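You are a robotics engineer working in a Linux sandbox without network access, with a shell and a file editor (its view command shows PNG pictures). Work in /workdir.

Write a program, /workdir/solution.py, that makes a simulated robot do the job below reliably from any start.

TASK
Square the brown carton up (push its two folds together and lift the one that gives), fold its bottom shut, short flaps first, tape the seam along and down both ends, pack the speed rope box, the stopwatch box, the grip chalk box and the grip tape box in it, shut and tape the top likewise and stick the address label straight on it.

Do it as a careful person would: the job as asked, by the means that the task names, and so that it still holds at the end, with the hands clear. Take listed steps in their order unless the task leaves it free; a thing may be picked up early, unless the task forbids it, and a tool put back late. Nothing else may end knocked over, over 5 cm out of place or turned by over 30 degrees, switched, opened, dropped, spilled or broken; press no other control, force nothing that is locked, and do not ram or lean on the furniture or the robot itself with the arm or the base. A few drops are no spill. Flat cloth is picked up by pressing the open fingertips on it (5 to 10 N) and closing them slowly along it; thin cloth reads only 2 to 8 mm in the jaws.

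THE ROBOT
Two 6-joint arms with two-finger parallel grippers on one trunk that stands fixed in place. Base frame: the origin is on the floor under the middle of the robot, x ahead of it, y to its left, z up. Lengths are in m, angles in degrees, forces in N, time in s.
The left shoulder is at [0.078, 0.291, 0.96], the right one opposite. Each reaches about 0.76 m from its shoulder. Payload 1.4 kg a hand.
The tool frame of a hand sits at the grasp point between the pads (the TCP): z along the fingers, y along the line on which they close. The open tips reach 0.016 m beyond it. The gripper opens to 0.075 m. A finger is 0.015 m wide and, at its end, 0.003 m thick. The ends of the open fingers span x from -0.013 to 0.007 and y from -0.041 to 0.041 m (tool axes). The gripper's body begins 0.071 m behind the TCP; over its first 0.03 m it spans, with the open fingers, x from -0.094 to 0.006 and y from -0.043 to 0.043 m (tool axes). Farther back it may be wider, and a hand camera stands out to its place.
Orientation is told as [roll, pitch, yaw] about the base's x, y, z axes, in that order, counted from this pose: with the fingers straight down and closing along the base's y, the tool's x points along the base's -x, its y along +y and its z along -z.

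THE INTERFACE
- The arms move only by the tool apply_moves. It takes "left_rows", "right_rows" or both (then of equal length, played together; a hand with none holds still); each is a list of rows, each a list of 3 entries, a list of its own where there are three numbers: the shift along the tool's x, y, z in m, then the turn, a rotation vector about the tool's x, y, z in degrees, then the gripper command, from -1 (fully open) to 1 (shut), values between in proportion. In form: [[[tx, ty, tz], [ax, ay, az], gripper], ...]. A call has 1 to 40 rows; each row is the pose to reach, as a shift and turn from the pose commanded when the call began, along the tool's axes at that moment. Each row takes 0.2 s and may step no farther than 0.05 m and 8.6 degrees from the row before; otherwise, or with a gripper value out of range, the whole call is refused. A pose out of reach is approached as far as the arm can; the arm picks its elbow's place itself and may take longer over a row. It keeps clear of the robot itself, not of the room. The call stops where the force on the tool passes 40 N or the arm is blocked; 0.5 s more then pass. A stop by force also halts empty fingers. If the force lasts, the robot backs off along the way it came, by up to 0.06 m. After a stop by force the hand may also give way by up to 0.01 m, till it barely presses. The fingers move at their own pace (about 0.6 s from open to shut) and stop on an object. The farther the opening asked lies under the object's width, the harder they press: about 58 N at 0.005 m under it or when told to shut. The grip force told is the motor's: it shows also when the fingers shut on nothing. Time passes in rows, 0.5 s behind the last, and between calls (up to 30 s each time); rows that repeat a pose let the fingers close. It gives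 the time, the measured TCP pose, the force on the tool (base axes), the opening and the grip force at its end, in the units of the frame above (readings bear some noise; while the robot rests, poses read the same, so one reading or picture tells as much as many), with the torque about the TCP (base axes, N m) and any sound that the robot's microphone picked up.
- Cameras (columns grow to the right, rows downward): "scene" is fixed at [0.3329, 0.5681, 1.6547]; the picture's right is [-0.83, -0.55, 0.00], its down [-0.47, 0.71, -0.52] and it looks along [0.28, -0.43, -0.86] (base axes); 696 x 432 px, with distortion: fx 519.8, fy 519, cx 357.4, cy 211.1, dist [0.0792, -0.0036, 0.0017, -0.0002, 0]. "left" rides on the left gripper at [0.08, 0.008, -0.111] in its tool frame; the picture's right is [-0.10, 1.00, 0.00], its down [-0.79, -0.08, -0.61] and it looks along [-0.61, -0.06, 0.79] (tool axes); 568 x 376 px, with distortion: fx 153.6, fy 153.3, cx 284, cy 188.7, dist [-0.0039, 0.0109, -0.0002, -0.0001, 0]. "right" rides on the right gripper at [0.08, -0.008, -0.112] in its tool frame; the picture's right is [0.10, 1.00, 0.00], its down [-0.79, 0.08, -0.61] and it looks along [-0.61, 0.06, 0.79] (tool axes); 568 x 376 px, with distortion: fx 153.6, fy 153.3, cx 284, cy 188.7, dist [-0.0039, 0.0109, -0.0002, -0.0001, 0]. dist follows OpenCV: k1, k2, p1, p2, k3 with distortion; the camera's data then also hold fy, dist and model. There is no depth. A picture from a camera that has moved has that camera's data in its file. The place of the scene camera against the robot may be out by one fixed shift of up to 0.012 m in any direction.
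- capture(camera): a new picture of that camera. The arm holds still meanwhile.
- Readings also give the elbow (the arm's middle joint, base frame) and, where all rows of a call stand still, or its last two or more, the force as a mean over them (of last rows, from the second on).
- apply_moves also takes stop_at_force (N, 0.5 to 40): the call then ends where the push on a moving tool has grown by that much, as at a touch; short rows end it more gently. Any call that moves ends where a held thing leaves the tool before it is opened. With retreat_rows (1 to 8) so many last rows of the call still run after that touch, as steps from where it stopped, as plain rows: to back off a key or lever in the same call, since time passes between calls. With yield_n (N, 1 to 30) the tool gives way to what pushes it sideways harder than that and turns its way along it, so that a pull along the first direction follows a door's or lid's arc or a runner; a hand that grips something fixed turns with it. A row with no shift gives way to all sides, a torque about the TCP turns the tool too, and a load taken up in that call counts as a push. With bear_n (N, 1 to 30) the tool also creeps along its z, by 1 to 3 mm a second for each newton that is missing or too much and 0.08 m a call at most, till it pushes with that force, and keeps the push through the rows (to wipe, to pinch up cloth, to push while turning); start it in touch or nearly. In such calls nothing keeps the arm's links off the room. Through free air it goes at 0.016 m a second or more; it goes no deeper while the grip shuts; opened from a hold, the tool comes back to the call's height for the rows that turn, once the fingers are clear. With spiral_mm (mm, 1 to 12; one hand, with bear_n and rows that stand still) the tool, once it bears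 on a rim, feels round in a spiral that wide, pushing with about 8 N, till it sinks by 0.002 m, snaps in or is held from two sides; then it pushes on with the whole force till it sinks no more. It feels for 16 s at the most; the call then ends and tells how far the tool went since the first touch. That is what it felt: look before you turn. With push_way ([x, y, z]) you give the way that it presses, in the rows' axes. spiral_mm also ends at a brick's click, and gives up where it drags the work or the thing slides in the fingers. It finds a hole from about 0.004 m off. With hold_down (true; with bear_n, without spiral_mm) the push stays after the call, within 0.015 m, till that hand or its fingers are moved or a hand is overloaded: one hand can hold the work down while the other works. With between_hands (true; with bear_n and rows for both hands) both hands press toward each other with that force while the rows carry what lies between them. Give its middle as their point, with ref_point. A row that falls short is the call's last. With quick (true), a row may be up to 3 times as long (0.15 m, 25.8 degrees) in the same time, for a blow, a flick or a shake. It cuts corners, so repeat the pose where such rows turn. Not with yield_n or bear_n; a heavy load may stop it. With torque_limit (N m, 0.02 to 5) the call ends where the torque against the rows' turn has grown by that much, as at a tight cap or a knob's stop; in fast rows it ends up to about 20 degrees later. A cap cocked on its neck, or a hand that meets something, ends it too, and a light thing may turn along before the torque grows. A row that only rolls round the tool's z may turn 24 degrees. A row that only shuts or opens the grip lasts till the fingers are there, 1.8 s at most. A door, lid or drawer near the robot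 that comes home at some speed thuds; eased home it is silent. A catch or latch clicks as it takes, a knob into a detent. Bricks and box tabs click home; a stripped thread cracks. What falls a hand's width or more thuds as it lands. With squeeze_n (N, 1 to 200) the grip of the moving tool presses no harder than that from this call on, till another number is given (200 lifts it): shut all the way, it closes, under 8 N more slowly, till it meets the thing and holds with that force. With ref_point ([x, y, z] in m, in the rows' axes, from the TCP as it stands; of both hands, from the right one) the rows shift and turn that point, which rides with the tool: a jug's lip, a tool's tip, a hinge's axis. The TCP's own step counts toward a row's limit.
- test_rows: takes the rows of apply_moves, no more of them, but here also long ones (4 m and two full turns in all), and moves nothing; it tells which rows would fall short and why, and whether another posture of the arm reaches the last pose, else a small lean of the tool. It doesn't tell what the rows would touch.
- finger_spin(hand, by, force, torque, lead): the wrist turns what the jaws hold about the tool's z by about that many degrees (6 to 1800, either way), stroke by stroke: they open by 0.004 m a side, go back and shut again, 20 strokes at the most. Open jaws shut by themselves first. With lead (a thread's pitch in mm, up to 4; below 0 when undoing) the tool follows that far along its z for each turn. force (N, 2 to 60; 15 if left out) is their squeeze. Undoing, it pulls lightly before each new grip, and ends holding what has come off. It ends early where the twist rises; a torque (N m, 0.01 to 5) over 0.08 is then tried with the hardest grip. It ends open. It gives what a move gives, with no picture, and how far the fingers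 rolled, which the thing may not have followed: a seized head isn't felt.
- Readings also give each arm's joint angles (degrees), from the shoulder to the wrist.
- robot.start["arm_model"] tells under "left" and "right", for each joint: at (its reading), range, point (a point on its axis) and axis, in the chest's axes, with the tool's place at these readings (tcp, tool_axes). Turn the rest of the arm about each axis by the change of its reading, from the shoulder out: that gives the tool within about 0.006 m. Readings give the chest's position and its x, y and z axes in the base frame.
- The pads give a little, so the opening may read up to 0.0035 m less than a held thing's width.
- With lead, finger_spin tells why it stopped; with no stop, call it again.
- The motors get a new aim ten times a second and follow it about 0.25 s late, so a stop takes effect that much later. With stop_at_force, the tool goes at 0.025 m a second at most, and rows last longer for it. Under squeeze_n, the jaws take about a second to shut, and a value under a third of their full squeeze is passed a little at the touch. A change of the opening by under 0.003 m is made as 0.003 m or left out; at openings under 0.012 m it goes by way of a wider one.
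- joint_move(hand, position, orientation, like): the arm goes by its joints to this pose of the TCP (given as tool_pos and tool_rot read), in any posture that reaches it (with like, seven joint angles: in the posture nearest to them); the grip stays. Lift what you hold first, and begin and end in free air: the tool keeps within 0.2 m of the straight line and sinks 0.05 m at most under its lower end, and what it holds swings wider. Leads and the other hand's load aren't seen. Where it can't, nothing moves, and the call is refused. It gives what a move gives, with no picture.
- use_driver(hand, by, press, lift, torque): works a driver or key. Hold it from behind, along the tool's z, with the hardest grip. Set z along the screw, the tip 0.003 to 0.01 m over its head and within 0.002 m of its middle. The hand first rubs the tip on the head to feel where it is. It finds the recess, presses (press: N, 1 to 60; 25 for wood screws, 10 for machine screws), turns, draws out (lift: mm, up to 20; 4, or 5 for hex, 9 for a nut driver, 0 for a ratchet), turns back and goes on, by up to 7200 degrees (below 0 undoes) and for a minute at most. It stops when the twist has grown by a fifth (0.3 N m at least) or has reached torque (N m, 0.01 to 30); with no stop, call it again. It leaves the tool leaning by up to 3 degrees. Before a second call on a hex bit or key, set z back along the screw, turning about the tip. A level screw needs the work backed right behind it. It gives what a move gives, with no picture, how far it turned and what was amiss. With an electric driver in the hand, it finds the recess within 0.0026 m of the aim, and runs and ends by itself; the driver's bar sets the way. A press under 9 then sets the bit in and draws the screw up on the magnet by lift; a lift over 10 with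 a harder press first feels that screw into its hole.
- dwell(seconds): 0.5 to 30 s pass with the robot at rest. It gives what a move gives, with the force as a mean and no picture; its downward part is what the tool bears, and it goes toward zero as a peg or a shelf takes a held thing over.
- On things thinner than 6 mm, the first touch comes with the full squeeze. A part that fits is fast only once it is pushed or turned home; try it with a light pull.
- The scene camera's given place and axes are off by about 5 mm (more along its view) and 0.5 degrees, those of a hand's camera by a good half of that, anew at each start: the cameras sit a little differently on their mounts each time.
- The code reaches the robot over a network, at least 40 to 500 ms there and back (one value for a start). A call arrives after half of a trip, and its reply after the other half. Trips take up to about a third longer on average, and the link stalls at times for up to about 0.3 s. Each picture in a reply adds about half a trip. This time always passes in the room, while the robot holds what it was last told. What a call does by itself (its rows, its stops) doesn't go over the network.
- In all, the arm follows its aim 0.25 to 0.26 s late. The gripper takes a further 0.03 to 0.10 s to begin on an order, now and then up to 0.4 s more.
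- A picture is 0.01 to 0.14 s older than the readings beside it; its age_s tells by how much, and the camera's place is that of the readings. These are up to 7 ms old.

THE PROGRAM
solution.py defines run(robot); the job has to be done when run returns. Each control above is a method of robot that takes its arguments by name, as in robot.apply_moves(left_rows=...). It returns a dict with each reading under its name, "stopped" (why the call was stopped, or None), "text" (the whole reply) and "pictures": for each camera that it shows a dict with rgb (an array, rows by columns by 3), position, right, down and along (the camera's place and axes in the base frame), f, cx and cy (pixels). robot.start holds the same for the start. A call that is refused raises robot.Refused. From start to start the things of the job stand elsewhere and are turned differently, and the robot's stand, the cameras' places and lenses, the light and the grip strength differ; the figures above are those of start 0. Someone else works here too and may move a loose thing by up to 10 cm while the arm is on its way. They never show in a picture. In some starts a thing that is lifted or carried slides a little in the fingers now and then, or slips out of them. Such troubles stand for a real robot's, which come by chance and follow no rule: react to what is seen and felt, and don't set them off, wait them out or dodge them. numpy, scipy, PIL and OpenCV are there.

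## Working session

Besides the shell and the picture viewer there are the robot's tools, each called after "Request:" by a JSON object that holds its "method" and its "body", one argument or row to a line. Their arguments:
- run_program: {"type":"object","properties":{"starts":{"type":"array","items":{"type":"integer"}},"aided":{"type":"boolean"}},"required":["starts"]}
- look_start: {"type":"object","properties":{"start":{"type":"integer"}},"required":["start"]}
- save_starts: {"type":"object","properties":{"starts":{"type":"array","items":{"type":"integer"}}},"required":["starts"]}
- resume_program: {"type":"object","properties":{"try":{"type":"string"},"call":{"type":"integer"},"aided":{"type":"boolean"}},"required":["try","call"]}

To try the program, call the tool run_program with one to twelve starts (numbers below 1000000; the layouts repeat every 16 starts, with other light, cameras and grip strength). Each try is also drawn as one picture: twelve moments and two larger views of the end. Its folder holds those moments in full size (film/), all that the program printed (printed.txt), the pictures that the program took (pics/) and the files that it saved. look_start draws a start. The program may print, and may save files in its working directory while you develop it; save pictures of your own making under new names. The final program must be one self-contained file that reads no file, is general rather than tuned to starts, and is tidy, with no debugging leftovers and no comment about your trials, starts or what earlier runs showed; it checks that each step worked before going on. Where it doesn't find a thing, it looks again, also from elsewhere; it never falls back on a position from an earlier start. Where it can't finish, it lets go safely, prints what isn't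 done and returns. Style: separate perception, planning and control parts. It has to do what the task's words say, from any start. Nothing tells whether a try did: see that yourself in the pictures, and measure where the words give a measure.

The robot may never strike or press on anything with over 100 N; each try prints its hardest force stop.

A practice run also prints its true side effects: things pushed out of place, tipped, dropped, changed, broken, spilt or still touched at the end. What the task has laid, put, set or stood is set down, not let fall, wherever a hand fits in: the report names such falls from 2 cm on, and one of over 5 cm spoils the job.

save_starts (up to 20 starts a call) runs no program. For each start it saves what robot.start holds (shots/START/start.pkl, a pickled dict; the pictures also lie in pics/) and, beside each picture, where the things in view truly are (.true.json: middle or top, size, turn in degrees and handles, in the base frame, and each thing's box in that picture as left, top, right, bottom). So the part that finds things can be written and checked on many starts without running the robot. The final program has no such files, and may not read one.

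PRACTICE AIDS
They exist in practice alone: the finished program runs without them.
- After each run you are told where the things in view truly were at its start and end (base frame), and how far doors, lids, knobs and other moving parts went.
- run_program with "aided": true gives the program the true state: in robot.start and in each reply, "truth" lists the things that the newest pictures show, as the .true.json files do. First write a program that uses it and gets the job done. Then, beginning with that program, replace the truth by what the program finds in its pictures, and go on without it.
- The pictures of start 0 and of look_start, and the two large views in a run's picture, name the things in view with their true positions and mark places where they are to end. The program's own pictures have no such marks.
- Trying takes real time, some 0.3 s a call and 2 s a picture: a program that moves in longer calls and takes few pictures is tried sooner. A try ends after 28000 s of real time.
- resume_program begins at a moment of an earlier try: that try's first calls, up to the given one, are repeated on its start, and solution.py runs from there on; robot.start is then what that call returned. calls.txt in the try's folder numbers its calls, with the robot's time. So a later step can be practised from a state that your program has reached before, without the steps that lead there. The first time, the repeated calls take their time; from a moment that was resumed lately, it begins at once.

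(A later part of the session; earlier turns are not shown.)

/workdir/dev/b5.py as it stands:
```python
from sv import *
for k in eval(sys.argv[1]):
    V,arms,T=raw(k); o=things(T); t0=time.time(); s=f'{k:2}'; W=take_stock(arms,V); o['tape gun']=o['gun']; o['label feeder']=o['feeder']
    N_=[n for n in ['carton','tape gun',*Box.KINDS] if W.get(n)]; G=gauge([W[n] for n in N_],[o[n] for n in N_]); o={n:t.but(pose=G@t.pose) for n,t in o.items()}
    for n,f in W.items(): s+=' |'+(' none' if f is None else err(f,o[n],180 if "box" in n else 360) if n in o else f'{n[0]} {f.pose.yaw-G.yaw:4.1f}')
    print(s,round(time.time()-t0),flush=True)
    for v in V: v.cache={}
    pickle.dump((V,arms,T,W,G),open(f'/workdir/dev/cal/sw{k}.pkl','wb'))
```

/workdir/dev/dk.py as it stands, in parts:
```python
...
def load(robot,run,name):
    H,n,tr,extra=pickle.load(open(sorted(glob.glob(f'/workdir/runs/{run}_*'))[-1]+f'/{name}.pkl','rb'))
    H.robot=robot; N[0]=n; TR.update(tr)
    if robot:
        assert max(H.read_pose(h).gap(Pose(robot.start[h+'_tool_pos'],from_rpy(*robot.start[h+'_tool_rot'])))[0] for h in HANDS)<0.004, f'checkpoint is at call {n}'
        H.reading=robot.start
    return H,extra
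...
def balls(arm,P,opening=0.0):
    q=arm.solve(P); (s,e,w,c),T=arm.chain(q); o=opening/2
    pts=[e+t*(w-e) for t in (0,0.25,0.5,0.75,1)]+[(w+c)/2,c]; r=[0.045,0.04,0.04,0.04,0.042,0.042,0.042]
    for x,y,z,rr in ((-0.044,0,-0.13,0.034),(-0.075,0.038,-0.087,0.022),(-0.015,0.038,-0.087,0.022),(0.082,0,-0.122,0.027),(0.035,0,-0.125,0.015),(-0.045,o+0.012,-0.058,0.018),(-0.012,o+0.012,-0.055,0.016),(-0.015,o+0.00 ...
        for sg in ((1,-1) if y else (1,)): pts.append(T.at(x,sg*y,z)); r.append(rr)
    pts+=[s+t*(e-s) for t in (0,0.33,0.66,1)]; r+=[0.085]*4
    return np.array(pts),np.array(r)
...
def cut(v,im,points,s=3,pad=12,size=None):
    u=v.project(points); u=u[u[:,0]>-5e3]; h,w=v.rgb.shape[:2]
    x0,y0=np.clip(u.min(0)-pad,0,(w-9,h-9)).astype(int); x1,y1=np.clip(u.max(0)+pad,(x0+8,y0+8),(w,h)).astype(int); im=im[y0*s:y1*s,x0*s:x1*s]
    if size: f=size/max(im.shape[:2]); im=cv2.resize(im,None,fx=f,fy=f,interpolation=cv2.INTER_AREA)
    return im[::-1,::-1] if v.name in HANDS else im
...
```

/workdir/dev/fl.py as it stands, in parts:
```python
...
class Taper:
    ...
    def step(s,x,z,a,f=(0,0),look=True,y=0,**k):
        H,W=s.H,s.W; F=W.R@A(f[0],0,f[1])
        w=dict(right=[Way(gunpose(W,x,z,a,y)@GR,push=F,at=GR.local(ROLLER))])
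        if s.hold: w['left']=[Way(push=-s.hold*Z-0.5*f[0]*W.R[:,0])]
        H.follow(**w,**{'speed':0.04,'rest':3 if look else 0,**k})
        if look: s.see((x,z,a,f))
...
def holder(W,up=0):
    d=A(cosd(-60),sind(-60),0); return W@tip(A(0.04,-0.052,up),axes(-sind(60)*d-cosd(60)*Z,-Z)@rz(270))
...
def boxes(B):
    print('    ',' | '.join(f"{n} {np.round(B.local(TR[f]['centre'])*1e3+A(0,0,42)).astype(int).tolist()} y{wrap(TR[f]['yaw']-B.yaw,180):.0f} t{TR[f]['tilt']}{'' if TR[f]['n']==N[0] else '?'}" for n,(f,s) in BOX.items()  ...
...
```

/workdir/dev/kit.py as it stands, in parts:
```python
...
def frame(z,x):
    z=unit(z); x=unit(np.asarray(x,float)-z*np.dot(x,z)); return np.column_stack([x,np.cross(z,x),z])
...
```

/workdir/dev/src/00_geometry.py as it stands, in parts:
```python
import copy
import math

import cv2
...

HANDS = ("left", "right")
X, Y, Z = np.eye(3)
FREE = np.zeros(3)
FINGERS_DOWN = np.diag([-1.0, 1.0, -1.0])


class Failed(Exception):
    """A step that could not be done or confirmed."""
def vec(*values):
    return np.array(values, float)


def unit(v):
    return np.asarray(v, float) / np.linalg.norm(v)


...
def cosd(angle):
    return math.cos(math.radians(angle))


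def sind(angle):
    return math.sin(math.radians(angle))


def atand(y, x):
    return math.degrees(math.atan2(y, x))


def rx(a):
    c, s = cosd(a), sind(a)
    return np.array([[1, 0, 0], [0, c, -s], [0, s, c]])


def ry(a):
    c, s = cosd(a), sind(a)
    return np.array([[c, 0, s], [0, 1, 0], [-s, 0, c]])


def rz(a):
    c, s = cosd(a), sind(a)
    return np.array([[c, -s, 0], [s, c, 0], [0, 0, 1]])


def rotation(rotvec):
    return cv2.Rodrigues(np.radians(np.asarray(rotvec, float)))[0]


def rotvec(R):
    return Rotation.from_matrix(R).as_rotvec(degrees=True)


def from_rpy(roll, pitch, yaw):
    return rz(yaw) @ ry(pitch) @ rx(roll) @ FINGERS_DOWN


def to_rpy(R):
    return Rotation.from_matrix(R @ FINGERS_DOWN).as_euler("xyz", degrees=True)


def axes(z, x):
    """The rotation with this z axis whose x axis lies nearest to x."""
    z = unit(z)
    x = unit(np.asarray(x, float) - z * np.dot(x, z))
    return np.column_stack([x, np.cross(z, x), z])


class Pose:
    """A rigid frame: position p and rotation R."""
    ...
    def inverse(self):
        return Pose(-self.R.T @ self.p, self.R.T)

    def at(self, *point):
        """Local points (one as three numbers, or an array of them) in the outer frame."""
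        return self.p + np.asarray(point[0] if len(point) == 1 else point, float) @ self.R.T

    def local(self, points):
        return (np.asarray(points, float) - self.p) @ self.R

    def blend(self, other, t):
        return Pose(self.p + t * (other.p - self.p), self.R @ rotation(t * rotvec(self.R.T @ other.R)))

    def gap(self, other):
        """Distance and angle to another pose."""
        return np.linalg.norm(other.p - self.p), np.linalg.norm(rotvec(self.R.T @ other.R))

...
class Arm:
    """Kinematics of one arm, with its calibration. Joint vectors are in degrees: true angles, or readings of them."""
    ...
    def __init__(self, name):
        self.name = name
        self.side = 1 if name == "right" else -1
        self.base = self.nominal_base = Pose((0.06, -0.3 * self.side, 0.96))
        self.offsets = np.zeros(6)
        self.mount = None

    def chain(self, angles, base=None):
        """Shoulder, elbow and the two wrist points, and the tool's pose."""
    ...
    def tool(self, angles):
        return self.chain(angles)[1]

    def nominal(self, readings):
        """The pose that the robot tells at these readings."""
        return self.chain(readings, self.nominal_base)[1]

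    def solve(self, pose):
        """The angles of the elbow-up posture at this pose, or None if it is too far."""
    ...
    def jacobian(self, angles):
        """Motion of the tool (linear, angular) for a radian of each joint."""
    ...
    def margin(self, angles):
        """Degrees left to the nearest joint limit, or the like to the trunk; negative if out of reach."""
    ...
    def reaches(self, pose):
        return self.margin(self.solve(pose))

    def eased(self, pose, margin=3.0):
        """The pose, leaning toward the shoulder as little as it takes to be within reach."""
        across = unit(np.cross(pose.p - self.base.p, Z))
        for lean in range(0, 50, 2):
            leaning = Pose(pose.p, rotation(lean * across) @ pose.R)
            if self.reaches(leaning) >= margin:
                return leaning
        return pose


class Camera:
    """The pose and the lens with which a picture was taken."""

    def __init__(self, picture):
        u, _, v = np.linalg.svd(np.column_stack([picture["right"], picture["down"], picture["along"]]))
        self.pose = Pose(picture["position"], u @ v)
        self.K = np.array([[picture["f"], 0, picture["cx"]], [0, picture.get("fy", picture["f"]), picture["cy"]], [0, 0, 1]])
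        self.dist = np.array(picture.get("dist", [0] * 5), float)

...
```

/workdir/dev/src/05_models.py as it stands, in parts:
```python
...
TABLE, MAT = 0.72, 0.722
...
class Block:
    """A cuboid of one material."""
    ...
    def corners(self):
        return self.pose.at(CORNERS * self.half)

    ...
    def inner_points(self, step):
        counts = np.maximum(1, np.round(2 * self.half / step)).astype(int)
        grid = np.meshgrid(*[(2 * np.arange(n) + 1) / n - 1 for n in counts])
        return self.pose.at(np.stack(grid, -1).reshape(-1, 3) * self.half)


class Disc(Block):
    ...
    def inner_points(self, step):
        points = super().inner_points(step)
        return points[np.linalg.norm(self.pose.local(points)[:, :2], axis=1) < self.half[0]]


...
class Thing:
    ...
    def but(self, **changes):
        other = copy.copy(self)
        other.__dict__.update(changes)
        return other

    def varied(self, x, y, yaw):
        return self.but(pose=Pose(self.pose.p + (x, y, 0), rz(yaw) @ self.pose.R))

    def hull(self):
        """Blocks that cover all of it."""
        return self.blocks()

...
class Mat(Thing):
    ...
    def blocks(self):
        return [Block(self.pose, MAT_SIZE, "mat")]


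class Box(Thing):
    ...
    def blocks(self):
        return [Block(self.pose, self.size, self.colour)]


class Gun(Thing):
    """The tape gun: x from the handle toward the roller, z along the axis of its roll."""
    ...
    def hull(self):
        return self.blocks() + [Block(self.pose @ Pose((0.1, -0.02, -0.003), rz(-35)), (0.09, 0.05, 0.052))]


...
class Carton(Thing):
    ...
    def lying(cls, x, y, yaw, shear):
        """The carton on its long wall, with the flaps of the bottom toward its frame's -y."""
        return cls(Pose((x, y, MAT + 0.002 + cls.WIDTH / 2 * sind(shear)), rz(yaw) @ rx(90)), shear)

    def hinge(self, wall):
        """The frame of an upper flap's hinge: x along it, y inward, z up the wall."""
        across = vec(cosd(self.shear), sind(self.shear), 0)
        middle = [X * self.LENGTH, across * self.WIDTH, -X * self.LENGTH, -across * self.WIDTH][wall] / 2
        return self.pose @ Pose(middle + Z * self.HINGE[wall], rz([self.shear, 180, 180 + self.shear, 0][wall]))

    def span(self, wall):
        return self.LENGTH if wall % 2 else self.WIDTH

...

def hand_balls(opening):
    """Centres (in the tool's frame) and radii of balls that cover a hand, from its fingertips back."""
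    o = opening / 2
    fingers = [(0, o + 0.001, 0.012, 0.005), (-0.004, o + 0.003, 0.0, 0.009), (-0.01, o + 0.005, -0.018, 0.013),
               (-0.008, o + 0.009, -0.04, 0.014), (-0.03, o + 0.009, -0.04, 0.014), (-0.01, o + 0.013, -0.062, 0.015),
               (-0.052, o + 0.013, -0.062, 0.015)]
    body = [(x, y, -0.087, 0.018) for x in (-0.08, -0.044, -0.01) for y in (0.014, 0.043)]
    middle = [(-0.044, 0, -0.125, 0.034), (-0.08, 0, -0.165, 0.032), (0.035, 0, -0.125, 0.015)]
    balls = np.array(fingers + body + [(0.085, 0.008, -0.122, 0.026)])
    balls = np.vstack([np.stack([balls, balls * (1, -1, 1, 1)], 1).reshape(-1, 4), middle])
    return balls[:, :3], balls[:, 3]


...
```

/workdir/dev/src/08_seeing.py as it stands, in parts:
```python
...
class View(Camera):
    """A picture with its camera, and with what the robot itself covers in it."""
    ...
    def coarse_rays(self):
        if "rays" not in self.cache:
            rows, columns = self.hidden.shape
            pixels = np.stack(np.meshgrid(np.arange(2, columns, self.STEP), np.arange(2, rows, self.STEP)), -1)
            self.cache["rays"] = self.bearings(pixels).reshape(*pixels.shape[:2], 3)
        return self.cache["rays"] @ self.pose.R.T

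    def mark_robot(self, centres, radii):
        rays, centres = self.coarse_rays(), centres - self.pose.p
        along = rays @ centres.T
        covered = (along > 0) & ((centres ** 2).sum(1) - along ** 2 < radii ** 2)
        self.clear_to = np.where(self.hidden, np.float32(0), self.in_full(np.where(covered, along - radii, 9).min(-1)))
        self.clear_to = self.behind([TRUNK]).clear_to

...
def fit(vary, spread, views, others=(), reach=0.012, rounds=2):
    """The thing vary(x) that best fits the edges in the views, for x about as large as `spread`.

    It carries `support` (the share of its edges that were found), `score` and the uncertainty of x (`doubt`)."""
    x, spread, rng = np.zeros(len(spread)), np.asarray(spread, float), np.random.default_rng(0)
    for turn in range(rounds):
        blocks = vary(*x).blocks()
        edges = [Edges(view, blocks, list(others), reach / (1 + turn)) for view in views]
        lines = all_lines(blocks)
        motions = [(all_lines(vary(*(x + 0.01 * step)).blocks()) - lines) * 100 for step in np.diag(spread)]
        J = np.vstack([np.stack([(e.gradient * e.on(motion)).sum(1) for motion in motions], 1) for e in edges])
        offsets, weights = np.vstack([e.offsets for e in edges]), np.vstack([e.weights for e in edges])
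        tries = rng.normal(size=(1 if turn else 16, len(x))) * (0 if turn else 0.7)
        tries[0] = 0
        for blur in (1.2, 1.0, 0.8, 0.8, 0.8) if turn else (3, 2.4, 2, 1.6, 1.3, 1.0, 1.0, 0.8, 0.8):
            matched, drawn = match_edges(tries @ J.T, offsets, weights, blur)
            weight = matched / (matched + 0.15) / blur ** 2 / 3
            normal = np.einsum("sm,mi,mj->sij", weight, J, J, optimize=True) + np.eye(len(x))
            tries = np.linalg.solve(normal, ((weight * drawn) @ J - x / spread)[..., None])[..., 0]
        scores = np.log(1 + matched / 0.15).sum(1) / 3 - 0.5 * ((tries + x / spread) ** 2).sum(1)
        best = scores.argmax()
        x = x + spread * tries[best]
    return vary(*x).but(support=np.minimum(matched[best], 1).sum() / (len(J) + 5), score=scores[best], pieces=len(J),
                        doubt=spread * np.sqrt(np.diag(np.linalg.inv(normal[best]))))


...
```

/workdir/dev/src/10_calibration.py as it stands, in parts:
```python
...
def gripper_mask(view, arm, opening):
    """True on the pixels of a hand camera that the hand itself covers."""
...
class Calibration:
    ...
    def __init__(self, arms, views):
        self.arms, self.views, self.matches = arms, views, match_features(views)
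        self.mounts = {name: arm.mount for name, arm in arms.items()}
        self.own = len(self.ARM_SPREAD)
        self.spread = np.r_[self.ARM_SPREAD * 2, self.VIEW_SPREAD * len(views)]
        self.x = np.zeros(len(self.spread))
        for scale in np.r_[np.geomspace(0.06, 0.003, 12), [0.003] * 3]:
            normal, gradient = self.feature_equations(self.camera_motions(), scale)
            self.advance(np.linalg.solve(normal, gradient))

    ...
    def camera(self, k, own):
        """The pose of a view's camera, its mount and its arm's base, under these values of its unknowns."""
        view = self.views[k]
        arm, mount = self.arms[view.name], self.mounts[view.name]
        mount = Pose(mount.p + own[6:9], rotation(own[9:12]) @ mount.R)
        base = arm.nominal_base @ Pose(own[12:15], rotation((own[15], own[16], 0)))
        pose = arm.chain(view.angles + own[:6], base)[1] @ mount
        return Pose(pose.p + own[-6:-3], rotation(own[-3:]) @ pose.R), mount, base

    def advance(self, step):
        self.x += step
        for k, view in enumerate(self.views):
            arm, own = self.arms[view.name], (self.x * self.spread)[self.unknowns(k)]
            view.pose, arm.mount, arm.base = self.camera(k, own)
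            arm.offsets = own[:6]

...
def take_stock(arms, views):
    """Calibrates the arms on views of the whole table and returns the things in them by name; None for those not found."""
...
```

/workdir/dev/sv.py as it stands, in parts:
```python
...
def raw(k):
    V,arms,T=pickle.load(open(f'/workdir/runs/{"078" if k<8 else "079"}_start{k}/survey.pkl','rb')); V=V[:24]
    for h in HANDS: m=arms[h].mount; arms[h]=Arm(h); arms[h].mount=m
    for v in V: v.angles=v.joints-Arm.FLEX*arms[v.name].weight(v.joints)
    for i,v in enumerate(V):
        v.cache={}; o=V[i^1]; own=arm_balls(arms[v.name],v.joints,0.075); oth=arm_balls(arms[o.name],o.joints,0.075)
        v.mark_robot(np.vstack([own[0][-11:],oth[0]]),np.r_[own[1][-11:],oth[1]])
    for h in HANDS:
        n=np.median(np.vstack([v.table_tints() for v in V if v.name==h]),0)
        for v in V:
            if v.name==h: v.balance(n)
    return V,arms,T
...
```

```bash
cd /workdir/dev; cat > src/30_control.py <<'E'


# =====================================================================================
# Control: motion of the two hands
# =====================================================================================

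class Hands:
    """Moves the hands along paths of true poses, making up for the joints' offsets, give and friction."""

    FRICTION, LOAD_FRICTION = vec(0.45, 0.33, 0.3, 0.75, 0.7, 0.75), 0.17
    STIFFNESS = np.radians(vec(80, 80, 80, 10, 10, 10))

    def __init__(self, robot):
        self.robot, self.reading, self.heard = robot, robot.start, []
        self.arms = {hand: Arm(hand) for hand in HANDS}
        self.sent = {hand: self.read_pose(hand) for hand in HANDS}
        self.jaws = {hand: WIDE for hand in HANDS}
        self.load = {hand: None for hand in HANDS}
        self.aim, self.lead, self.trim, self.push = {}, {}, {}, {}
        for hand, arm in self.arms.items():
            arm.mount = self.sent[hand].inverse() @ Camera(robot.start["pictures"][hand]).pose
            self.aim_at_rest(hand)

    # ---- readings

    def call(self, control, **arguments):
        reply = getattr(self.robot, control)(**arguments)
        if "left_tool_pos" in reply:
            self.reading = reply
        self.heard += [word for line in re.findall(r"heard: (.*)", reply["text"]) for word in re.findall(r"\w+", line)]
        return reply

    def read_pose(self, hand):
        return Pose(self.reading[hand + "_tool_pos"], from_rpy(*self.reading[hand + "_tool_rot"]))

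    def readings(self, hand):
        return np.delete(np.array(self.reading[hand + "_joint angles"], float), 2)

    def opening(self, hand):
        return self.reading[hand + "_width"]

    def torques(self, hand, angles, wrench):
        """The joints' torques that exert this wrench and bear what the hand carries."""
        arm = self.arms[hand]
        if self.load[hand]:
            weight, centre = self.load[hand]
            wrench = wrench + weight * np.r_[Z, np.cross(arm.tool(angles).R @ centre, Z)]
        return arm.jacobian(angles).T @ wrench

    def angles(self, hand):
        """The joints' true angles."""
        arm = self.arms[hand]
        angles = self.readings(hand) + arm.offsets
        return angles - arm.FLEX * (arm.weight(angles) + self.torques(hand, angles, self.push[hand]))

    def pose(self, hand):
        """Where the tool truly is."""
        return self.arms[hand].tool(self.angles(hand))

    def target(self, hand):
        """Where the tool was last told to be."""
        return self.arms[hand].tool(self.aim[hand])

    def lag(self, hand):
        """By how much the fingertips fall short of their target."""
        return self.target(hand).at(TIP) - self.pose(hand).at(TIP)

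    def exerted(self, hand):
        """The force that the tool exerts, from how far the joints are held back."""
        arm, angles = self.arms[hand], self.angles(hand)
        told = Arm(hand).solve(self.sent[hand]) - self.lead[hand] - self.trim[hand]
        torque = self.STIFFNESS * (told - self.readings(hand)) - self.torques(hand, angles, np.zeros(6))
        J = arm.jacobian(angles)
        at_tip = J[:3] + np.cross(J[3:].T, arm.tool(angles).R @ TIP).T
        weight = 1 / (self.STIFFNESS * self.FRICTION + self.LOAD_FRICTION * abs(arm.weight(angles)))
        return np.linalg.lstsq(at_tip.T * weight[:, None], torque * weight, rcond=None)[0]

    def picture(self, hand):
        """A view from a hand's camera, with the robot's own parts marked in it."""
        view, arm, other = View(self.call("capture", camera=hand)["pictures"][hand], hand), self.arms[hand], OTHER[hand]
        view.angles, view.pose = self.angles(hand) - arm.offsets, self.pose(hand) @ arm.mount
        view.hidden = gripper_mask(view, arm, self.opening(hand))
        own = arm_balls(arm, self.angles(hand), self.opening(hand))[-11:]
        view.mark_robot(np.vstack([own, arm_balls(self.arms[other], self.angles(other), self.opening(other))]))
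        return view

    # ---- motion

    def aim_at_rest(self, hand):
        self.lead[hand], self.trim[hand], self.push[hand] = np.zeros((3, 6))
        self.aim[hand] = self.angles(hand)

    def order(self, hand, angles, wrench):
        """The readings to ask for, friction aside, to stand at these angles with this wrench; and the friction there."""
        arm, torques = self.arms[hand], self.torques(hand, angles, wrench)
        borne = arm.weight(angles) + torques
        return (angles - arm.offsets + arm.FLEX * borne + torques / self.STIFFNESS,
                self.FRICTION + self.LOAD_FRICTION * abs(borne) / self.STIFFNESS)

    def play(self, tracks, rest=1, **options):
        """Plays tracks of (angles, jaws, wrench), one entry a row, for one hand or both together."""
        rows = {}
        for hand, track in tracks.items():
            arm, lead, trim = self.arms[hand], self.lead[hand], self.trim[hand]
            last, rows[hand] = self.order(hand, self.aim[hand], self.push[hand])[0], []
            for angles, jaws, wrench in track + track[-1:] * rest:
                order, friction = self.order(hand, angles, wrench)
                lead = np.clip(lead + 6 * (order - last), -friction, friction)
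                trim, last = trim * np.exp(-abs(order - last) / 12), order
                rows[hand].append((arm.nominal(np.clip(order + lead + trim, arm.LOW + 0.3, arm.HIGH - 0.3)), jaws))
            self.aim[hand], self.lead[hand], self.trim[hand], self.push[hand] = angles, lead, trim, wrench
        steps, last = [], {hand: self.sent[hand] for hand in tracks}
        for row in zip(*rows.values()):
            gaps = np.array([last[hand].gap(pose) for hand, (pose, _) in zip(tracks, row)])
            parts = int((gaps / (0.048, 8.3)).max()) + 1
            steps += [{hand: (last[hand].blend(pose, k / parts), jaws) for hand, (pose, jaws) in zip(tracks, row)}
                      for k in range(1, parts + 1)]
            last = {hand: pose for hand, (pose, _) in zip(tracks, row)}
        for begin in range(0, len(steps), 40):
            self.send(steps[begin:begin + 40], options)

    def send(self, steps, options):
        arguments = {}
        for hand in steps[0]:
            back = self.sent[hand].inverse()
            moves = [(back @ step[hand][0], step[hand][1]) for step in steps]
            arguments[hand + "_rows"] = [[move.p.tolist(), rotvec(move.R).tolist(), float(np.clip(1 - 2 * jaws / WIDE, -1, 1))]
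                                         for move, jaws in moves]
            self.sent[hand], self.jaws[hand] = steps[-1][hand]
        reply = self.call("apply_moves", **arguments, **options)
        if reply["stopped"] or "out of reach" in reply["text"]:
            for hand in HANDS:
                self.resync(hand)
            raise Failed(reply["stopped"] or "a pose was out of reach")

    def resync(self, hand):
        """Makes the commanded pose known again after a call that ended early."""
        pose = self.read_pose(hand)
        with contextlib.suppress(self.robot.Refused):
            self.call("joint_move", hand=hand, position=pose.p.tolist(), orientation=to_rpy(pose.R).tolist(),
                      like=list(self.reading[hand + "_joint angles"]))
        self.sent[hand] = pose
        self.aim_at_rest(hand)

    def follow(self, speed=0.12, spin=30.0, rest=1, curved=False, options=None, **paths):
        """Moves through waypoints (poses or Ways), given per hand; both hands keep in step.

        Legs are straight, or with `curved` straight in joint space."""
        tracks = {hand: [] for hand in paths}
        state = {hand: (self.target(hand), self.aim[hand], self.jaws[hand], self.push[hand]) for hand in paths}
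        for ways in zip(*paths.values()):
            goal, count = {}, 1
            for hand, way in zip(paths, ways):
                way = way if isinstance(way, Way) else Way(way)
                before, angles_before, jaws, wrench_before = state[hand]
                pose = way.pose or before
                angles = self.reach(hand, pose) if way.pose else angles_before
                wrench = wrench_before if way.push is None else np.r_[way.push, np.cross(pose.R @ way.at, way.push)]
                goal[hand] = (pose, angles, jaws if way.jaws is None else way.jaws, wrench)
                distance, angle = before.gap(pose)
                seconds = max(distance / speed, angle / spin, abs(angles - angles_before).max() / (1.5 * spin),
                              np.linalg.norm((wrench - wrench_before)[:3]) / 12)
                count = max(count, int(np.ceil(seconds / 0.2 - 1e-3)))
            for hand in paths:
                (a, qa, _, wa), (b, qb, jaws, wb) = state[hand], goal[hand]
                tracks[hand] += [(qa + t * (qb - qa) if curved or a is b else self.reach(hand, a.blend(b, t)),
                                  jaws, wa + t * (wb - wa)) for t in np.arange(1, count + 1) / count]
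            state = goal
        self.play(tracks, rest, **(options or {}))

    def reach(self, hand, pose):
        angles = self.arms[hand].solve(pose)
        if self.arms[hand].margin(angles) < -4:
            raise Failed(f"the {hand} hand cannot reach {np.round(pose.p, 3).tolist()}")
        return angles

    def move(self, hand, *waypoints, **settings):
        self.follow(**{hand: waypoints}, **settings)

    def together(self, *moments, **settings):
        """Moves through moments, each of which gives the waypoints of the hands by name."""
        self.follow(**{hand: [moment[hand] for moment in moments] for hand in moments[0]}, **settings)

    def shift(self, hand, by, **settings):
        self.move(hand, self.arms[hand].eased(self.target(hand) + by), **settings)

    def settle(self, *hands):
        """In free air, trims away what the hands fall short of their targets."""
        for _ in range(3):
            off = [hand for hand in hands if np.linalg.norm(self.lag(hand)) > 0.0015]
            if not off:
                return
            for hand in off:
                self.trim[hand] = np.clip(self.trim[hand] + self.aim[hand] - self.angles(hand), -2, 2)
            self.follow(**{hand: [Way()] for hand in off})

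    def set_jaws(self, hand, *openings):
        self.move(hand, *[Way(jaws=opening) for opening in openings], rest=3)

    def grip(self, hand, squeeze):
        """Shuts the jaws with this force and returns the opening at which they stopped."""
        self.move(hand, Way(jaws=SHUT), rest=6, options={"squeeze_n": squeeze})
        return self.opening(hand)
E
python3 - <<'E'
p='src/00_geometry.py'; s=open(p).read()
s=s.replace('import copy\nimport math\n','import contextlib\nimport copy\nimport itertools\nimport math\nimport re\n')
s=s.replace('HANDS = ("left", "right")\n','HANDS = ("left", "right")\nOTHER, SIDE = {"left": "right", "right": "left"}, {"left": -1, "right": 1}\n')
s=s.replace('self.side = 1 if name == "right" else -1','self.side = SIDE[name]')
open(p,'w').write(s)
p='src/05_models.py'; s=open(p).read()
a=s.index('def hand_balls(')
s=s[:a]+'''SHUT, WIDE, TIP = 0.0, 0.075, vec(0, 0, 0.016)
TRUNK = Block(Pose((0, 0, 0.75)), (0.2, 0.53, 0.16))
FINGER_BALLS = np.array([(0, 0.001, 0.012, 0.005), (-0.004, 0.003, 0.0, 0.009), (-0.01, 0.005, -0.018, 0.013),
                         (-0.008, 0.009, -0.04, 0.014), (-0.03, 0.009, -0.04, 0.014), (-0.01, 0.013, -0.062, 0.015),
                         (-0.052, 0.013, -0.062, 0.015)])
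BODY_BALLS = np.array([(x, y, -0.087, 0.018) for x in (-0.08, -0.044, -0.01) for y in (-0.043, -0.014, 0.014, 0.043)]
                      + [(0.085, y, -0.122, 0.026) for y in (-0.008, 0.008)]
                      + [(-0.044, 0, -0.125, 0.034), (-0.08, 0, -0.165, 0.032), (0.035, 0, -0.125, 0.015)])


def placed(balls, pose):
    """Balls are rows of x, y, z and radius."""
    return np.column_stack([pose.at(balls[:, :3]), balls[:, 3]])


def arm_balls(arm, angles, opening):
    """Balls that cover the fingers, the hand, the forearm and (the last five) the upper arm."""
    (shoulder, elbow, wrist, cuff), tool = arm.chain(angles)
    finger, steps = FINGER_BALLS + (0, opening / 2, 0, 0), np.linspace(0, 1, 6)[:, None]
    links = np.vstack([cuff, (cuff + wrist) / 2, wrist + steps * (elbow - wrist), elbow + steps[1:] * (shoulder - elbow)])
    return np.vstack([placed(np.vstack([finger, finger * (1, -1, 1, 1), BODY_BALLS]), tool),
                      np.column_stack([links, [0.042] * 8 + [0.05] * 5])])


def thing_balls(thing):
    """Balls that about cover a thing."""
    rows = []
    for block in thing.hull():
        radius = max(block.half.min(), 0.012)
        points = block.inner_points(1.5 * radius)
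        rows.append(np.column_stack([points, np.full(len(points), radius if block.half.min() > 0.005 else 0.005)]))
    return np.vstack(rows)
'''
open(p,'w').write(s)
p='src/08_seeing.py'; s=open(p).read()
s=s.replace('''    def mark_robot(self, centres, radii):
        rays, centres = self.coarse_rays(), centres - self.pose.p
''','''    def mark_robot(self, balls):
        rays, centres, radii = self.coarse_rays(), balls[:, :3] - self.pose.p, balls[:, 3]
''')
s=s.replace("scores = np.log(1 + matched / 0.15).sum(1) / 3 -","scores = (np.log(1 + matched / 0.15) - 0.5).sum(1) / 3 -")
open(p,'w').write(s)
p='sv.py'; s=open(p).read()
s=s.replace("v.mark_robot(np.vstack([own[0][-11:],oth[0]]),np.r_[own[1][-11:],oth[1]])","v.mark_robot(np.vstack([own[-11:],oth]))")
open(p,'w').write(s)
E
```

```text
(no output)
```

```bash
cd /workdir/dev; cat > src/20_gestures.py <<'E'


# =====================================================================================
# Planning: how the hands stand to the things
# =====================================================================================

class Way:
    """A waypoint: the tool's pose, the jaws' opening, and the force to exert at a point given in the tool's frame.

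    What is left out stays as it was. A loose pose may lean as far as it takes to be within reach."""

    def __init__(self, pose=None, jaws=None, push=None, at=TIP, loose=False):
        self.pose, self.jaws, self.push, self.at, self.loose = pose, jaws, push, at, loose

    def __add__(self, shift):
        """The same waypoint somewhere else, in free air."""
        return Way(self.pose + shift, self.jaws, FREE, loose=True)

    def pushing(self, force):
        return Way(self.pose, self.jaws, force, self.at, self.loose)

    def pose_for(self, arm):
        return arm.eased(self.pose) if self.loose else self.pose


def shifted(moment, shift):
    """A moment gives the waypoints of one hand or both by name."""
    return {hand: way + shift for hand, way in moment.items()}


def at_tip(point, R):
    return Pose(point - R @ TIP, R)


def pinch(carton, wall, toward, angle=0.0, offset=0.04, lean=45.0):
    """The jaws across a flap, with the hand leaning along its edge to the side that `toward` points to."""
    flap = carton.hinge(wall) @ Pose(FREE, rx(-angle))
    s = np.sign(flap.R[:, 0] @ toward)
    return flap @ Pose((s * offset, 0, 0.055), axes((-s * sind(lean), 0, -cosd(lean)), s * X))


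def side_pinch(carton, hand, wall, angle=0.0):
    """A long flap held by the hand from its own side."""
    return pinch(carton, wall, SIDE[hand] * carton.pose.R[:, 0], angle)


def end_pinch(carton, wall, angle):
    """A long flap held at its near end, so that the hand can turn it shut."""
    return pinch(carton, wall, -carton.pose.R[:, 0], angle, 0.08, 72)


def towing_pinch(carton):
    return pinch(carton, 2, -carton.pose.R[:, 1], 0, 0, 20)


class FlapPush:
    """A closed fingertip that shuts a flap (sign 1) or spreads it (-1); attitude(angle) is its rotation in the carton's frame."""

    def __init__(self, carton, wall, sign, attitude, along=0.0):
        self.carton, self.hinge, self.sign, self.attitude, self.along = carton, carton.hinge(wall), sign, attitude, along

    def normal(self, angle):
        return self.sign * self.hinge.R @ vec(0, cosd(angle), -sind(angle))

    def stand_off(self, angle, R):
        normal = self.normal(angle)
        return (0.001 + abs(normal @ R) @ (0.0075, 0.003, 0)) * normal

    def way(self, angle, moment=0.0, gap=0.0, radius=0.054, along=0.0):
        R, normal = self.carton.pose.R @ self.attitude(angle), self.normal(angle)
        point = self.hinge.at(self.along + along, radius * sind(angle), radius * cosd(angle))
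        return Way(at_tip(point - self.stand_off(angle, R) - gap * normal, R), SHUT, moment / radius * normal, loose=True)

    def angle(self, pose, about):
        """The flap's angle that follows from the hand's pose."""
        _, inward, up = self.hinge.local(pose.at(TIP) + self.stand_off(about, pose.R))
        return atand(inward, up)


def short_flap_push(carton, hand):
    inward = -SIDE[hand] * X

    def attitude(angle):
        lean = np.interp(angle, (0, 90, 130, 150), (52, 45, 33, 20))
        return axes(sind(lean) * inward - cosd(lean) * Z, -Z - inward)

    return FlapPush(carton, 1 - SIDE[hand], 1, attitude)


def top_short_flap_pushes(carton):
    far = FlapPush(carton, 0, 1, lambda angle: ry(10) @ from_rpy(0, np.interp(angle, (0, 90, 128), (-36, -22, -15)), 90))
    return {"left": short_flap_push(carton, "left"), "right": far}


def long_flap_pushes(carton):
    return {"left": FlapPush(carton, 1, 1, lambda angle: axes((0.707, -0.55, -0.707), -Z), 0.022),
            "right": FlapPush(carton, 3, 1, lambda angle: axes((-0.2, 0.643, -0.766), -Z), 0.022)}


def spreading_pushes(carton):
    return {hand: FlapPush(carton, 2 + SIDE[hand], -1,
                           lambda angle, s=SIDE[hand]: from_rpy(s * np.interp(-angle, (0, 60, 90, 125), (6, 0, 0, 15)), -15, 0))
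            for hand in HANDS}


def flaps_pushed(pushes, *arguments, **settings):
    return {hand: push.way(*arguments, **settings) for hand, push in pushes.items()}


def presser(carton):
    """The open fingertips on both short flaps."""
    return Way(carton.pose @ at_tip(vec(0, -0.018, 0.046), rz(90) @ from_rpy(0, -25, 0)), WIDE)


def astride(carton, angle):
    """The open fingertips on both long flaps, near the end at which the tape is cut."""
    opening = 2 * (0.076 - 0.052 * sind(angle) + 0.002 * cosd(angle))
    return Way(carton.pose @ at_tip(vec(-0.06, 0, 0.053 + 0.052 * cosd(angle)), axes((sind(40), 0, -cosd(40)), -Z)), min(opening, WIDE))


def steadying(carton):
    """A closed fingertip beside the tape, clear of the gun's way."""
    return Way(carton.pose @ at_tip(vec(-0.04, 0.052, 0.05), axes((0.433, -0.75, -0.5), -Z) @ rz(270)), SHUT)


def by_the_sides(carton, point, pitch, force=0.0, gap=0.0):
    """Both closed fingertips on the long walls, on the line across the carton through this point."""
    R = rz(atand(-carton.pose.R[0, 1], carton.pose.R[1, 1]))
    return {hand: Way(at_tip(point - s * (0.08 + gap) * R[:, 1], R @ from_rpy(40 * s, pitch, 0)), SHUT, s * force * R[:, 1])
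            for hand, s in SIDE.items()}


def fingertip_on(hand, point, push=FREE):
    return Way(at_tip(point, from_rpy(30 * SIDE[hand], -15, 0)), SHUT, push, loose=True)


class Squaring:
    """The left fingertip stops the left fold on the mat; the right one pushes the other fold toward it and up."""

    def __init__(self, carton):
        self.floor = Pose((*carton.hinge(3).at(0, 0, -carton.HINGE[3])[:2], MAT), rz(carton.pose.yaw))
        self.facing = self.floor.R @ rz(90)

    def stop(self, gap=0.0, push=FREE):
        return Way(at_tip(self.floor.at(-0.104 - gap, 0, 0), self.facing @ from_rpy(-42, -10, 0)), SHUT, push, loose=True)

    def diagonal(self, shear):
        return self.floor.R @ vec(0.2 + 0.15 * cosd(shear), 0, 0.15 * sind(shear))

    def fold(self, shear, push=FREE, gap=0.0):
        point = self.floor.at(0.1 + (0.15 + gap) * cosd(shear) + np.interp(shear, (90, 100), (0, 0.003 + gap)), 0,
                              0.004 + (0.15 + gap) * sind(shear) + np.interp(shear, (90, 100), (0, 0.003)))
        R = self.facing @ from_rpy(max(18 - 0.3 * shear, -9), np.interp(shear, (96, 126), (-10, -31)), 0)
        at = vec(0, 0.005, np.interp(shear, (90, 100), (0.01, 0.004)))
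        return Way(Pose(point - R @ at, R), SHUT, push, at, loose=True)

    def raising(self, shear):
        diagonal, along = self.diagonal(shear), self.floor.R[:, 0]
        force = min(22, 23 * np.linalg.norm(diagonal) / sind(shear) + 1) * unit(diagonal)
        return {"left": self.stop(0, force @ along * along - 2 * Z), "right": self.fold(shear, -force)}

    def overbending(self, shear):
        return self.fold(shear, -3 * unit(unit(self.diagonal(shear)) + 0.4 * Z))

    def moments(self):
        return [{"left": self.stop(0.012), "right": self.fold(2, gap=0.025)}, self.raising(45), self.raising(90),
                {"right": self.overbending(130)}]


class Erecting:
    """The right hand holds the lying tube by its upper flap, carries it tilted and stands it up over its lower edge."""

    EDGE = vec(0, -0.077, -0.123)
    STAGES = ((20, 0.3, 0, 30), (33, 0.7, 0.005, 15), (33, 1, 0.005, 10), (35, 1, 0, 10), (50, 1, 0, 0), (65, 1, 0, 0), (80, 1, 0, 0),
              (89, 1, 0, 0))

    def __init__(self, lying, standing):
        self.lying = lying
        self.feet = [Pose((*pose.at(self.EDGE)[:2], MAT), rz(pose.yaw)) for pose in (lying.pose, standing.pose)]

    def tilted(self, tilt, share, lift):
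        foot = self.feet[0].blend(self.feet[1], share)
        R = foot.R @ rx(90 - tilt)
        return self.lying.but(pose=Pose(foot.p + lift * Z - R @ self.EDGE, R))

    def approach(self):
        pose, back = side_pinch(self.lying, "right", 1, -45), 0.04 * self.lying.pose.R[:, 2]
        return [Way(pose + back - 0.018 * Z, WIDE), Way(pose - 0.018 * Z), Way(pose, 0.03)]

    def ways(self):
        return [Way(side_pinch(self.tilted(tilt, share, lift), "right", 1, -bend), SHUT, -np.interp(tilt, (33, 50), (0, 2)) * Z)
                for tilt, share, lift, bend in self.STAGES]


class Tumble:
    """A quarter turn of the carton away from the robot, held between the fingertips at its centre of mass."""

    CENTRE = vec(0, 0, -0.012)

    def __init__(self, carton, place):
        self.carton, self.place = carton, place
        self.start = Pose(carton.pose.at(self.CENTRE), rz(atand(-carton.pose.R[0, 1], carton.pose.R[1, 1])))

    def turned(self, angle, lift=0.0):
        base = self.start.blend(self.place, min(1, angle / 40))
        R = base.R @ ry(angle) @ self.start.R.T @ self.carton.pose.R
        height = -((self.carton.outline() - self.CENTRE) @ R[2]).min()
        return self.carton.but(pose=Pose(vec(*base.p[:2], MAT + height + lift) - R @ self.CENTRE, R))

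    def hold(self, angle, lift=0.0, force=9.0, gap=0.0):
        carton = self.turned(angle, lift)
        return by_the_sides(carton, carton.pose.at(self.CENTRE), min(angle, 85) - 70, force, gap)


class Taping:
    """The gun's way down the far end wall, along the seam and down the near one: rows of the roller's place along the
    seam and above the top, the gun's tilt, and the force along the seam and upward."""

    APPROACH = [(-0.14, 0.03, 80, 0, 0), (-0.135, -0.05, 85, 0, 0)]
    FIRST_WALL = [(-0.115, -0.05, 85, 5, 0), (-0.115, -0.005, 85, 5, 0), (-0.115, 0, 85, 1, 0), (-0.112, 0.024, 82, 0, 0)]
    FIRST_HALF = [(-0.09, 0.022, 80, 0, 0), (-0.09, 0.012, 80, 0, -5), (-0.04, 0.012, 80, 1, -5), (0, 0.012, 80, 1, -5)]
    SECOND_HALF = [(0.05, 0.012, 60, 1, -5), (0.09, 0.012, 45, 1, -5), (0.097, 0.012, 42, 0, -1), (0.125, 0.02, 38, 0, 0)]
    LAST_WALL = [(0.125, -0.008, 36, 0, 0), (0.124, -0.022, 34, 0, 0), (0.115, -0.022, 34, -3.5, 0), (0.115, -0.052, 34, -3.5, 0)]
    CUT = [(0.115, -0.052, 48, -3, 0), (0.12, -0.052, 62, -3, 0)]
    LEAVE = [(0.14, -0.052, 62, 0, 0), (0.15, 0.03, 62, 0, 0)]

    def __init__(self, carton, grasp):
        self.top, self.grasp = carton.pose @ Pose(0.05 * Z, rz(180)), grasp

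    def way(self, x, z, tilt, along, up):
        R = self.top.R @ np.column_stack([(-cosd(tilt), 0, -sind(tilt)), (-sind(tilt), 0, cosd(tilt)), Y])
        gun = Pose(self.top.at(x, 0, z) - R @ Gun.ROLLER, R)
        return Way(gun @ self.grasp, SHUT, self.top.R @ vec(along, 0, up), self.grasp.local(Gun.ROLLER))

    def moments(self, rows, holder, force=0.0):
        """The gun's waypoints while the left hand holds the carton down against its pull."""
        return [{"right": self.way(*row), "left": holder.pushing(-force * Z - 0.5 * row[3] * self.top.R[:, 0])} for row in rows]


# Where the tool stands in the frame of what it holds.
GUN_CARRYING_GRASP = Pose((-0.058, -0.0177, -0.005), from_rpy(0, -30, 0))
GUN_TAPING_GRASP = Pose((-0.062, -0.0177, -0.005), from_rpy(0, 20, 180))


def box_grasp(box, offset, depth, lean):
    return at_tip(vec(offset, 0, box.size[2] / 2 - depth), from_rpy(0, lean, 0))


def label_grasp(incline):
    return at_tip(vec(-0.03, 0, 0), rz(20) @ axes((cosd(incline), 0, -sind(incline)), -Y))


class Packing:
    """The rope lies along the carton's left wall; the other boxes stand crosswise beside it, the lowest one last and in the middle."""

    ORDER = ("speed rope box", "grip chalk box", "grip tape box", "stopwatch box")
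    PLACES = dict(zip(ORDER, ((-0.012, 0.008, 0), (0.037, -0.021, -90), (-0.037, -0.023, -90), (0, -0.023, -90))))
    FLOOR = -0.043

    def __init__(self, carton):
        self.frame = carton.pose

    @staticmethod
    def grasp(box):
        return box_grasp(box, -0.045, 0.014, 8) if box.name == Packing.ORDER[0] else box_grasp(box, -0.012, 0.012, -9)

    def place(self, box, height=0.0, share=1.0, aside=0.0):
        x, y, yaw = self.PLACES[box.name]
        return self.frame @ Pose((share * x, y + aside, self.FLOOR + box.size[2] / 2 + height), rz(yaw))

    def descent(self, box, grasp):
        """Waypoints from above the flaps to the floor; the last but one is just above the other boxes."""
        aside = 0.015 if self.PLACES[box.name][2] else 0.0
        stages = ((0.18, 0.5, aside), (0.1, 0.7, aside), (0.05, 1, aside), (0.046, 1, 0), (0.005, 1, 0))
        return [Way(self.place(box, *stage) @ grasp, SHUT, loose=True) for stage in stages]

    def crosswise(self, y, z, lean=-9.0, jaws=None):
        return Way(self.frame @ at_tip(vec(0, y, self.FLOOR + z), from_rpy(0, lean, -90)), jaws, loose=True)

    def shove(self):
        """The open fingers' backs push the rope to the wall."""
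        return [self.crosswise(*row, WIDE) for row in ((-0.015, 0.19, -9), (-0.02, 0.08, -9), (-0.03, 0.029, -13), (0, 0.028, -6),
                                                       (0.034, 0.027, 2), (0, 0.03, -4))]


def label_place(carton):
    """On the near long flap, with its long side along the seam."""
    return carton.pose @ Pose((0, -0.038, 0.05))
E
python3 - <<'E'
p='src/05_models.py'; s=open(p).read()
s=s.replace('''    def span(self, wall):''','''    def sheared(self, shear, wall):
        """With another shear, and this wall where it is."""
        other = self.but(shear=shear)
        return other.but(pose=self.pose + (self.hinge(wall).p - other.hinge(wall).p))

    def folded(self, angles):
        """With the upper flaps that are named by their walls at these angles."""
        return self.but(upper=tuple(angles.get(wall, angle) for wall, angle in enumerate(self.upper)))

    def outline(self):
        """The corners of all its boards, in its own frame."""
        return self.pose.local(np.vstack([block.corners() for block in self.blocks()]))

    def span(self, wall):''')
s=s.replace('''    def hull(self):
        """Blocks that cover all of it."""''','''    def put(self, x, y, yaw):
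        return self.varied(x - self.pose.p[0], y - self.pose.p[1], yaw - self.pose.yaw)

    def hull(self):
        """Blocks that cover all of it."""''')
open(p,'w').write(s)
p='src/00_geometry.py'; s=open(p).read()
a=s.index('    def eased('); b=s.index('class Camera:')
s=s[:a]+'''    def eased(self, pose, margin=3.0):
        """The pose, leaning about the fingertips toward the shoulder as little as it takes to be within reach."""
        across, tips = unit(np.cross(pose.p - self.base.p, Z)), pose.at(TIP)
        for lean in range(0, 41, 2):
            R = rotation(lean * across) @ pose.R
            if self.reaches(Pose(tips - R @ TIP, R)) >= margin:
                return Pose(tips - R @ TIP, R)
        return pose


'''+s[b:]
s=s.replace('FREE = np.zeros(3)\n','FREE = np.zeros(3)\nSHUT, WIDE, TIP = 0.0, 0.075, 0.016 * Z\n').replace("        self.mount = None\n","        self.mount = self.nominal_mount = None\n")
open(p,'w').write(s)
p='src/05_models.py'; s=open(p).read(); s=s.replace('SHUT, WIDE, TIP = 0.0, 0.075, vec(0, 0, 0.016)\n',''); open(p,'w').write(s)
p='src/10_calibration.py'; s=open(p).read()
s=s.replace("        self.mounts = {name: arm.mount for name, arm in arms.items()}\n","")
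s=s.replace("        arm, mount = self.arms[view.name], self.mounts[view.name]\n        mount = Pose(mount.p + own[6:9], rotation(own[9:12]) @ mount.R)\n","        arm = self.arms[view.name]\n        mount = Pose(arm.nominal_mount.p + own[6:9], rotation(own[9:12]) @ arm.nominal_mount.R)\n")
s=s.replace("        self.x = np.zeros(len(self.spread))\n","        self.x = np.zeros(len(self.spread))\n        self.advance(0)\n")
open(p,'w').write(s)
p='src/30_control.py'; s=open(p).read()
s=s.replace("arm.mount = self.sent[hand].inverse()","arm.mount = arm.nominal_mount = self.sent[hand].inverse()")
s=s.replace("pose = way.pose or before","pose = way.pose_for(self.arms[hand]) if way.pose else before")
open(p,'w').write(s)
p='sv.py'; s=open(p).read(); s=s.replace("arms[h].mount=m","arms[h].mount=arms[h].nominal_mount=m"); open(p,'w').write(s)
E
```

```text
(no output)
```

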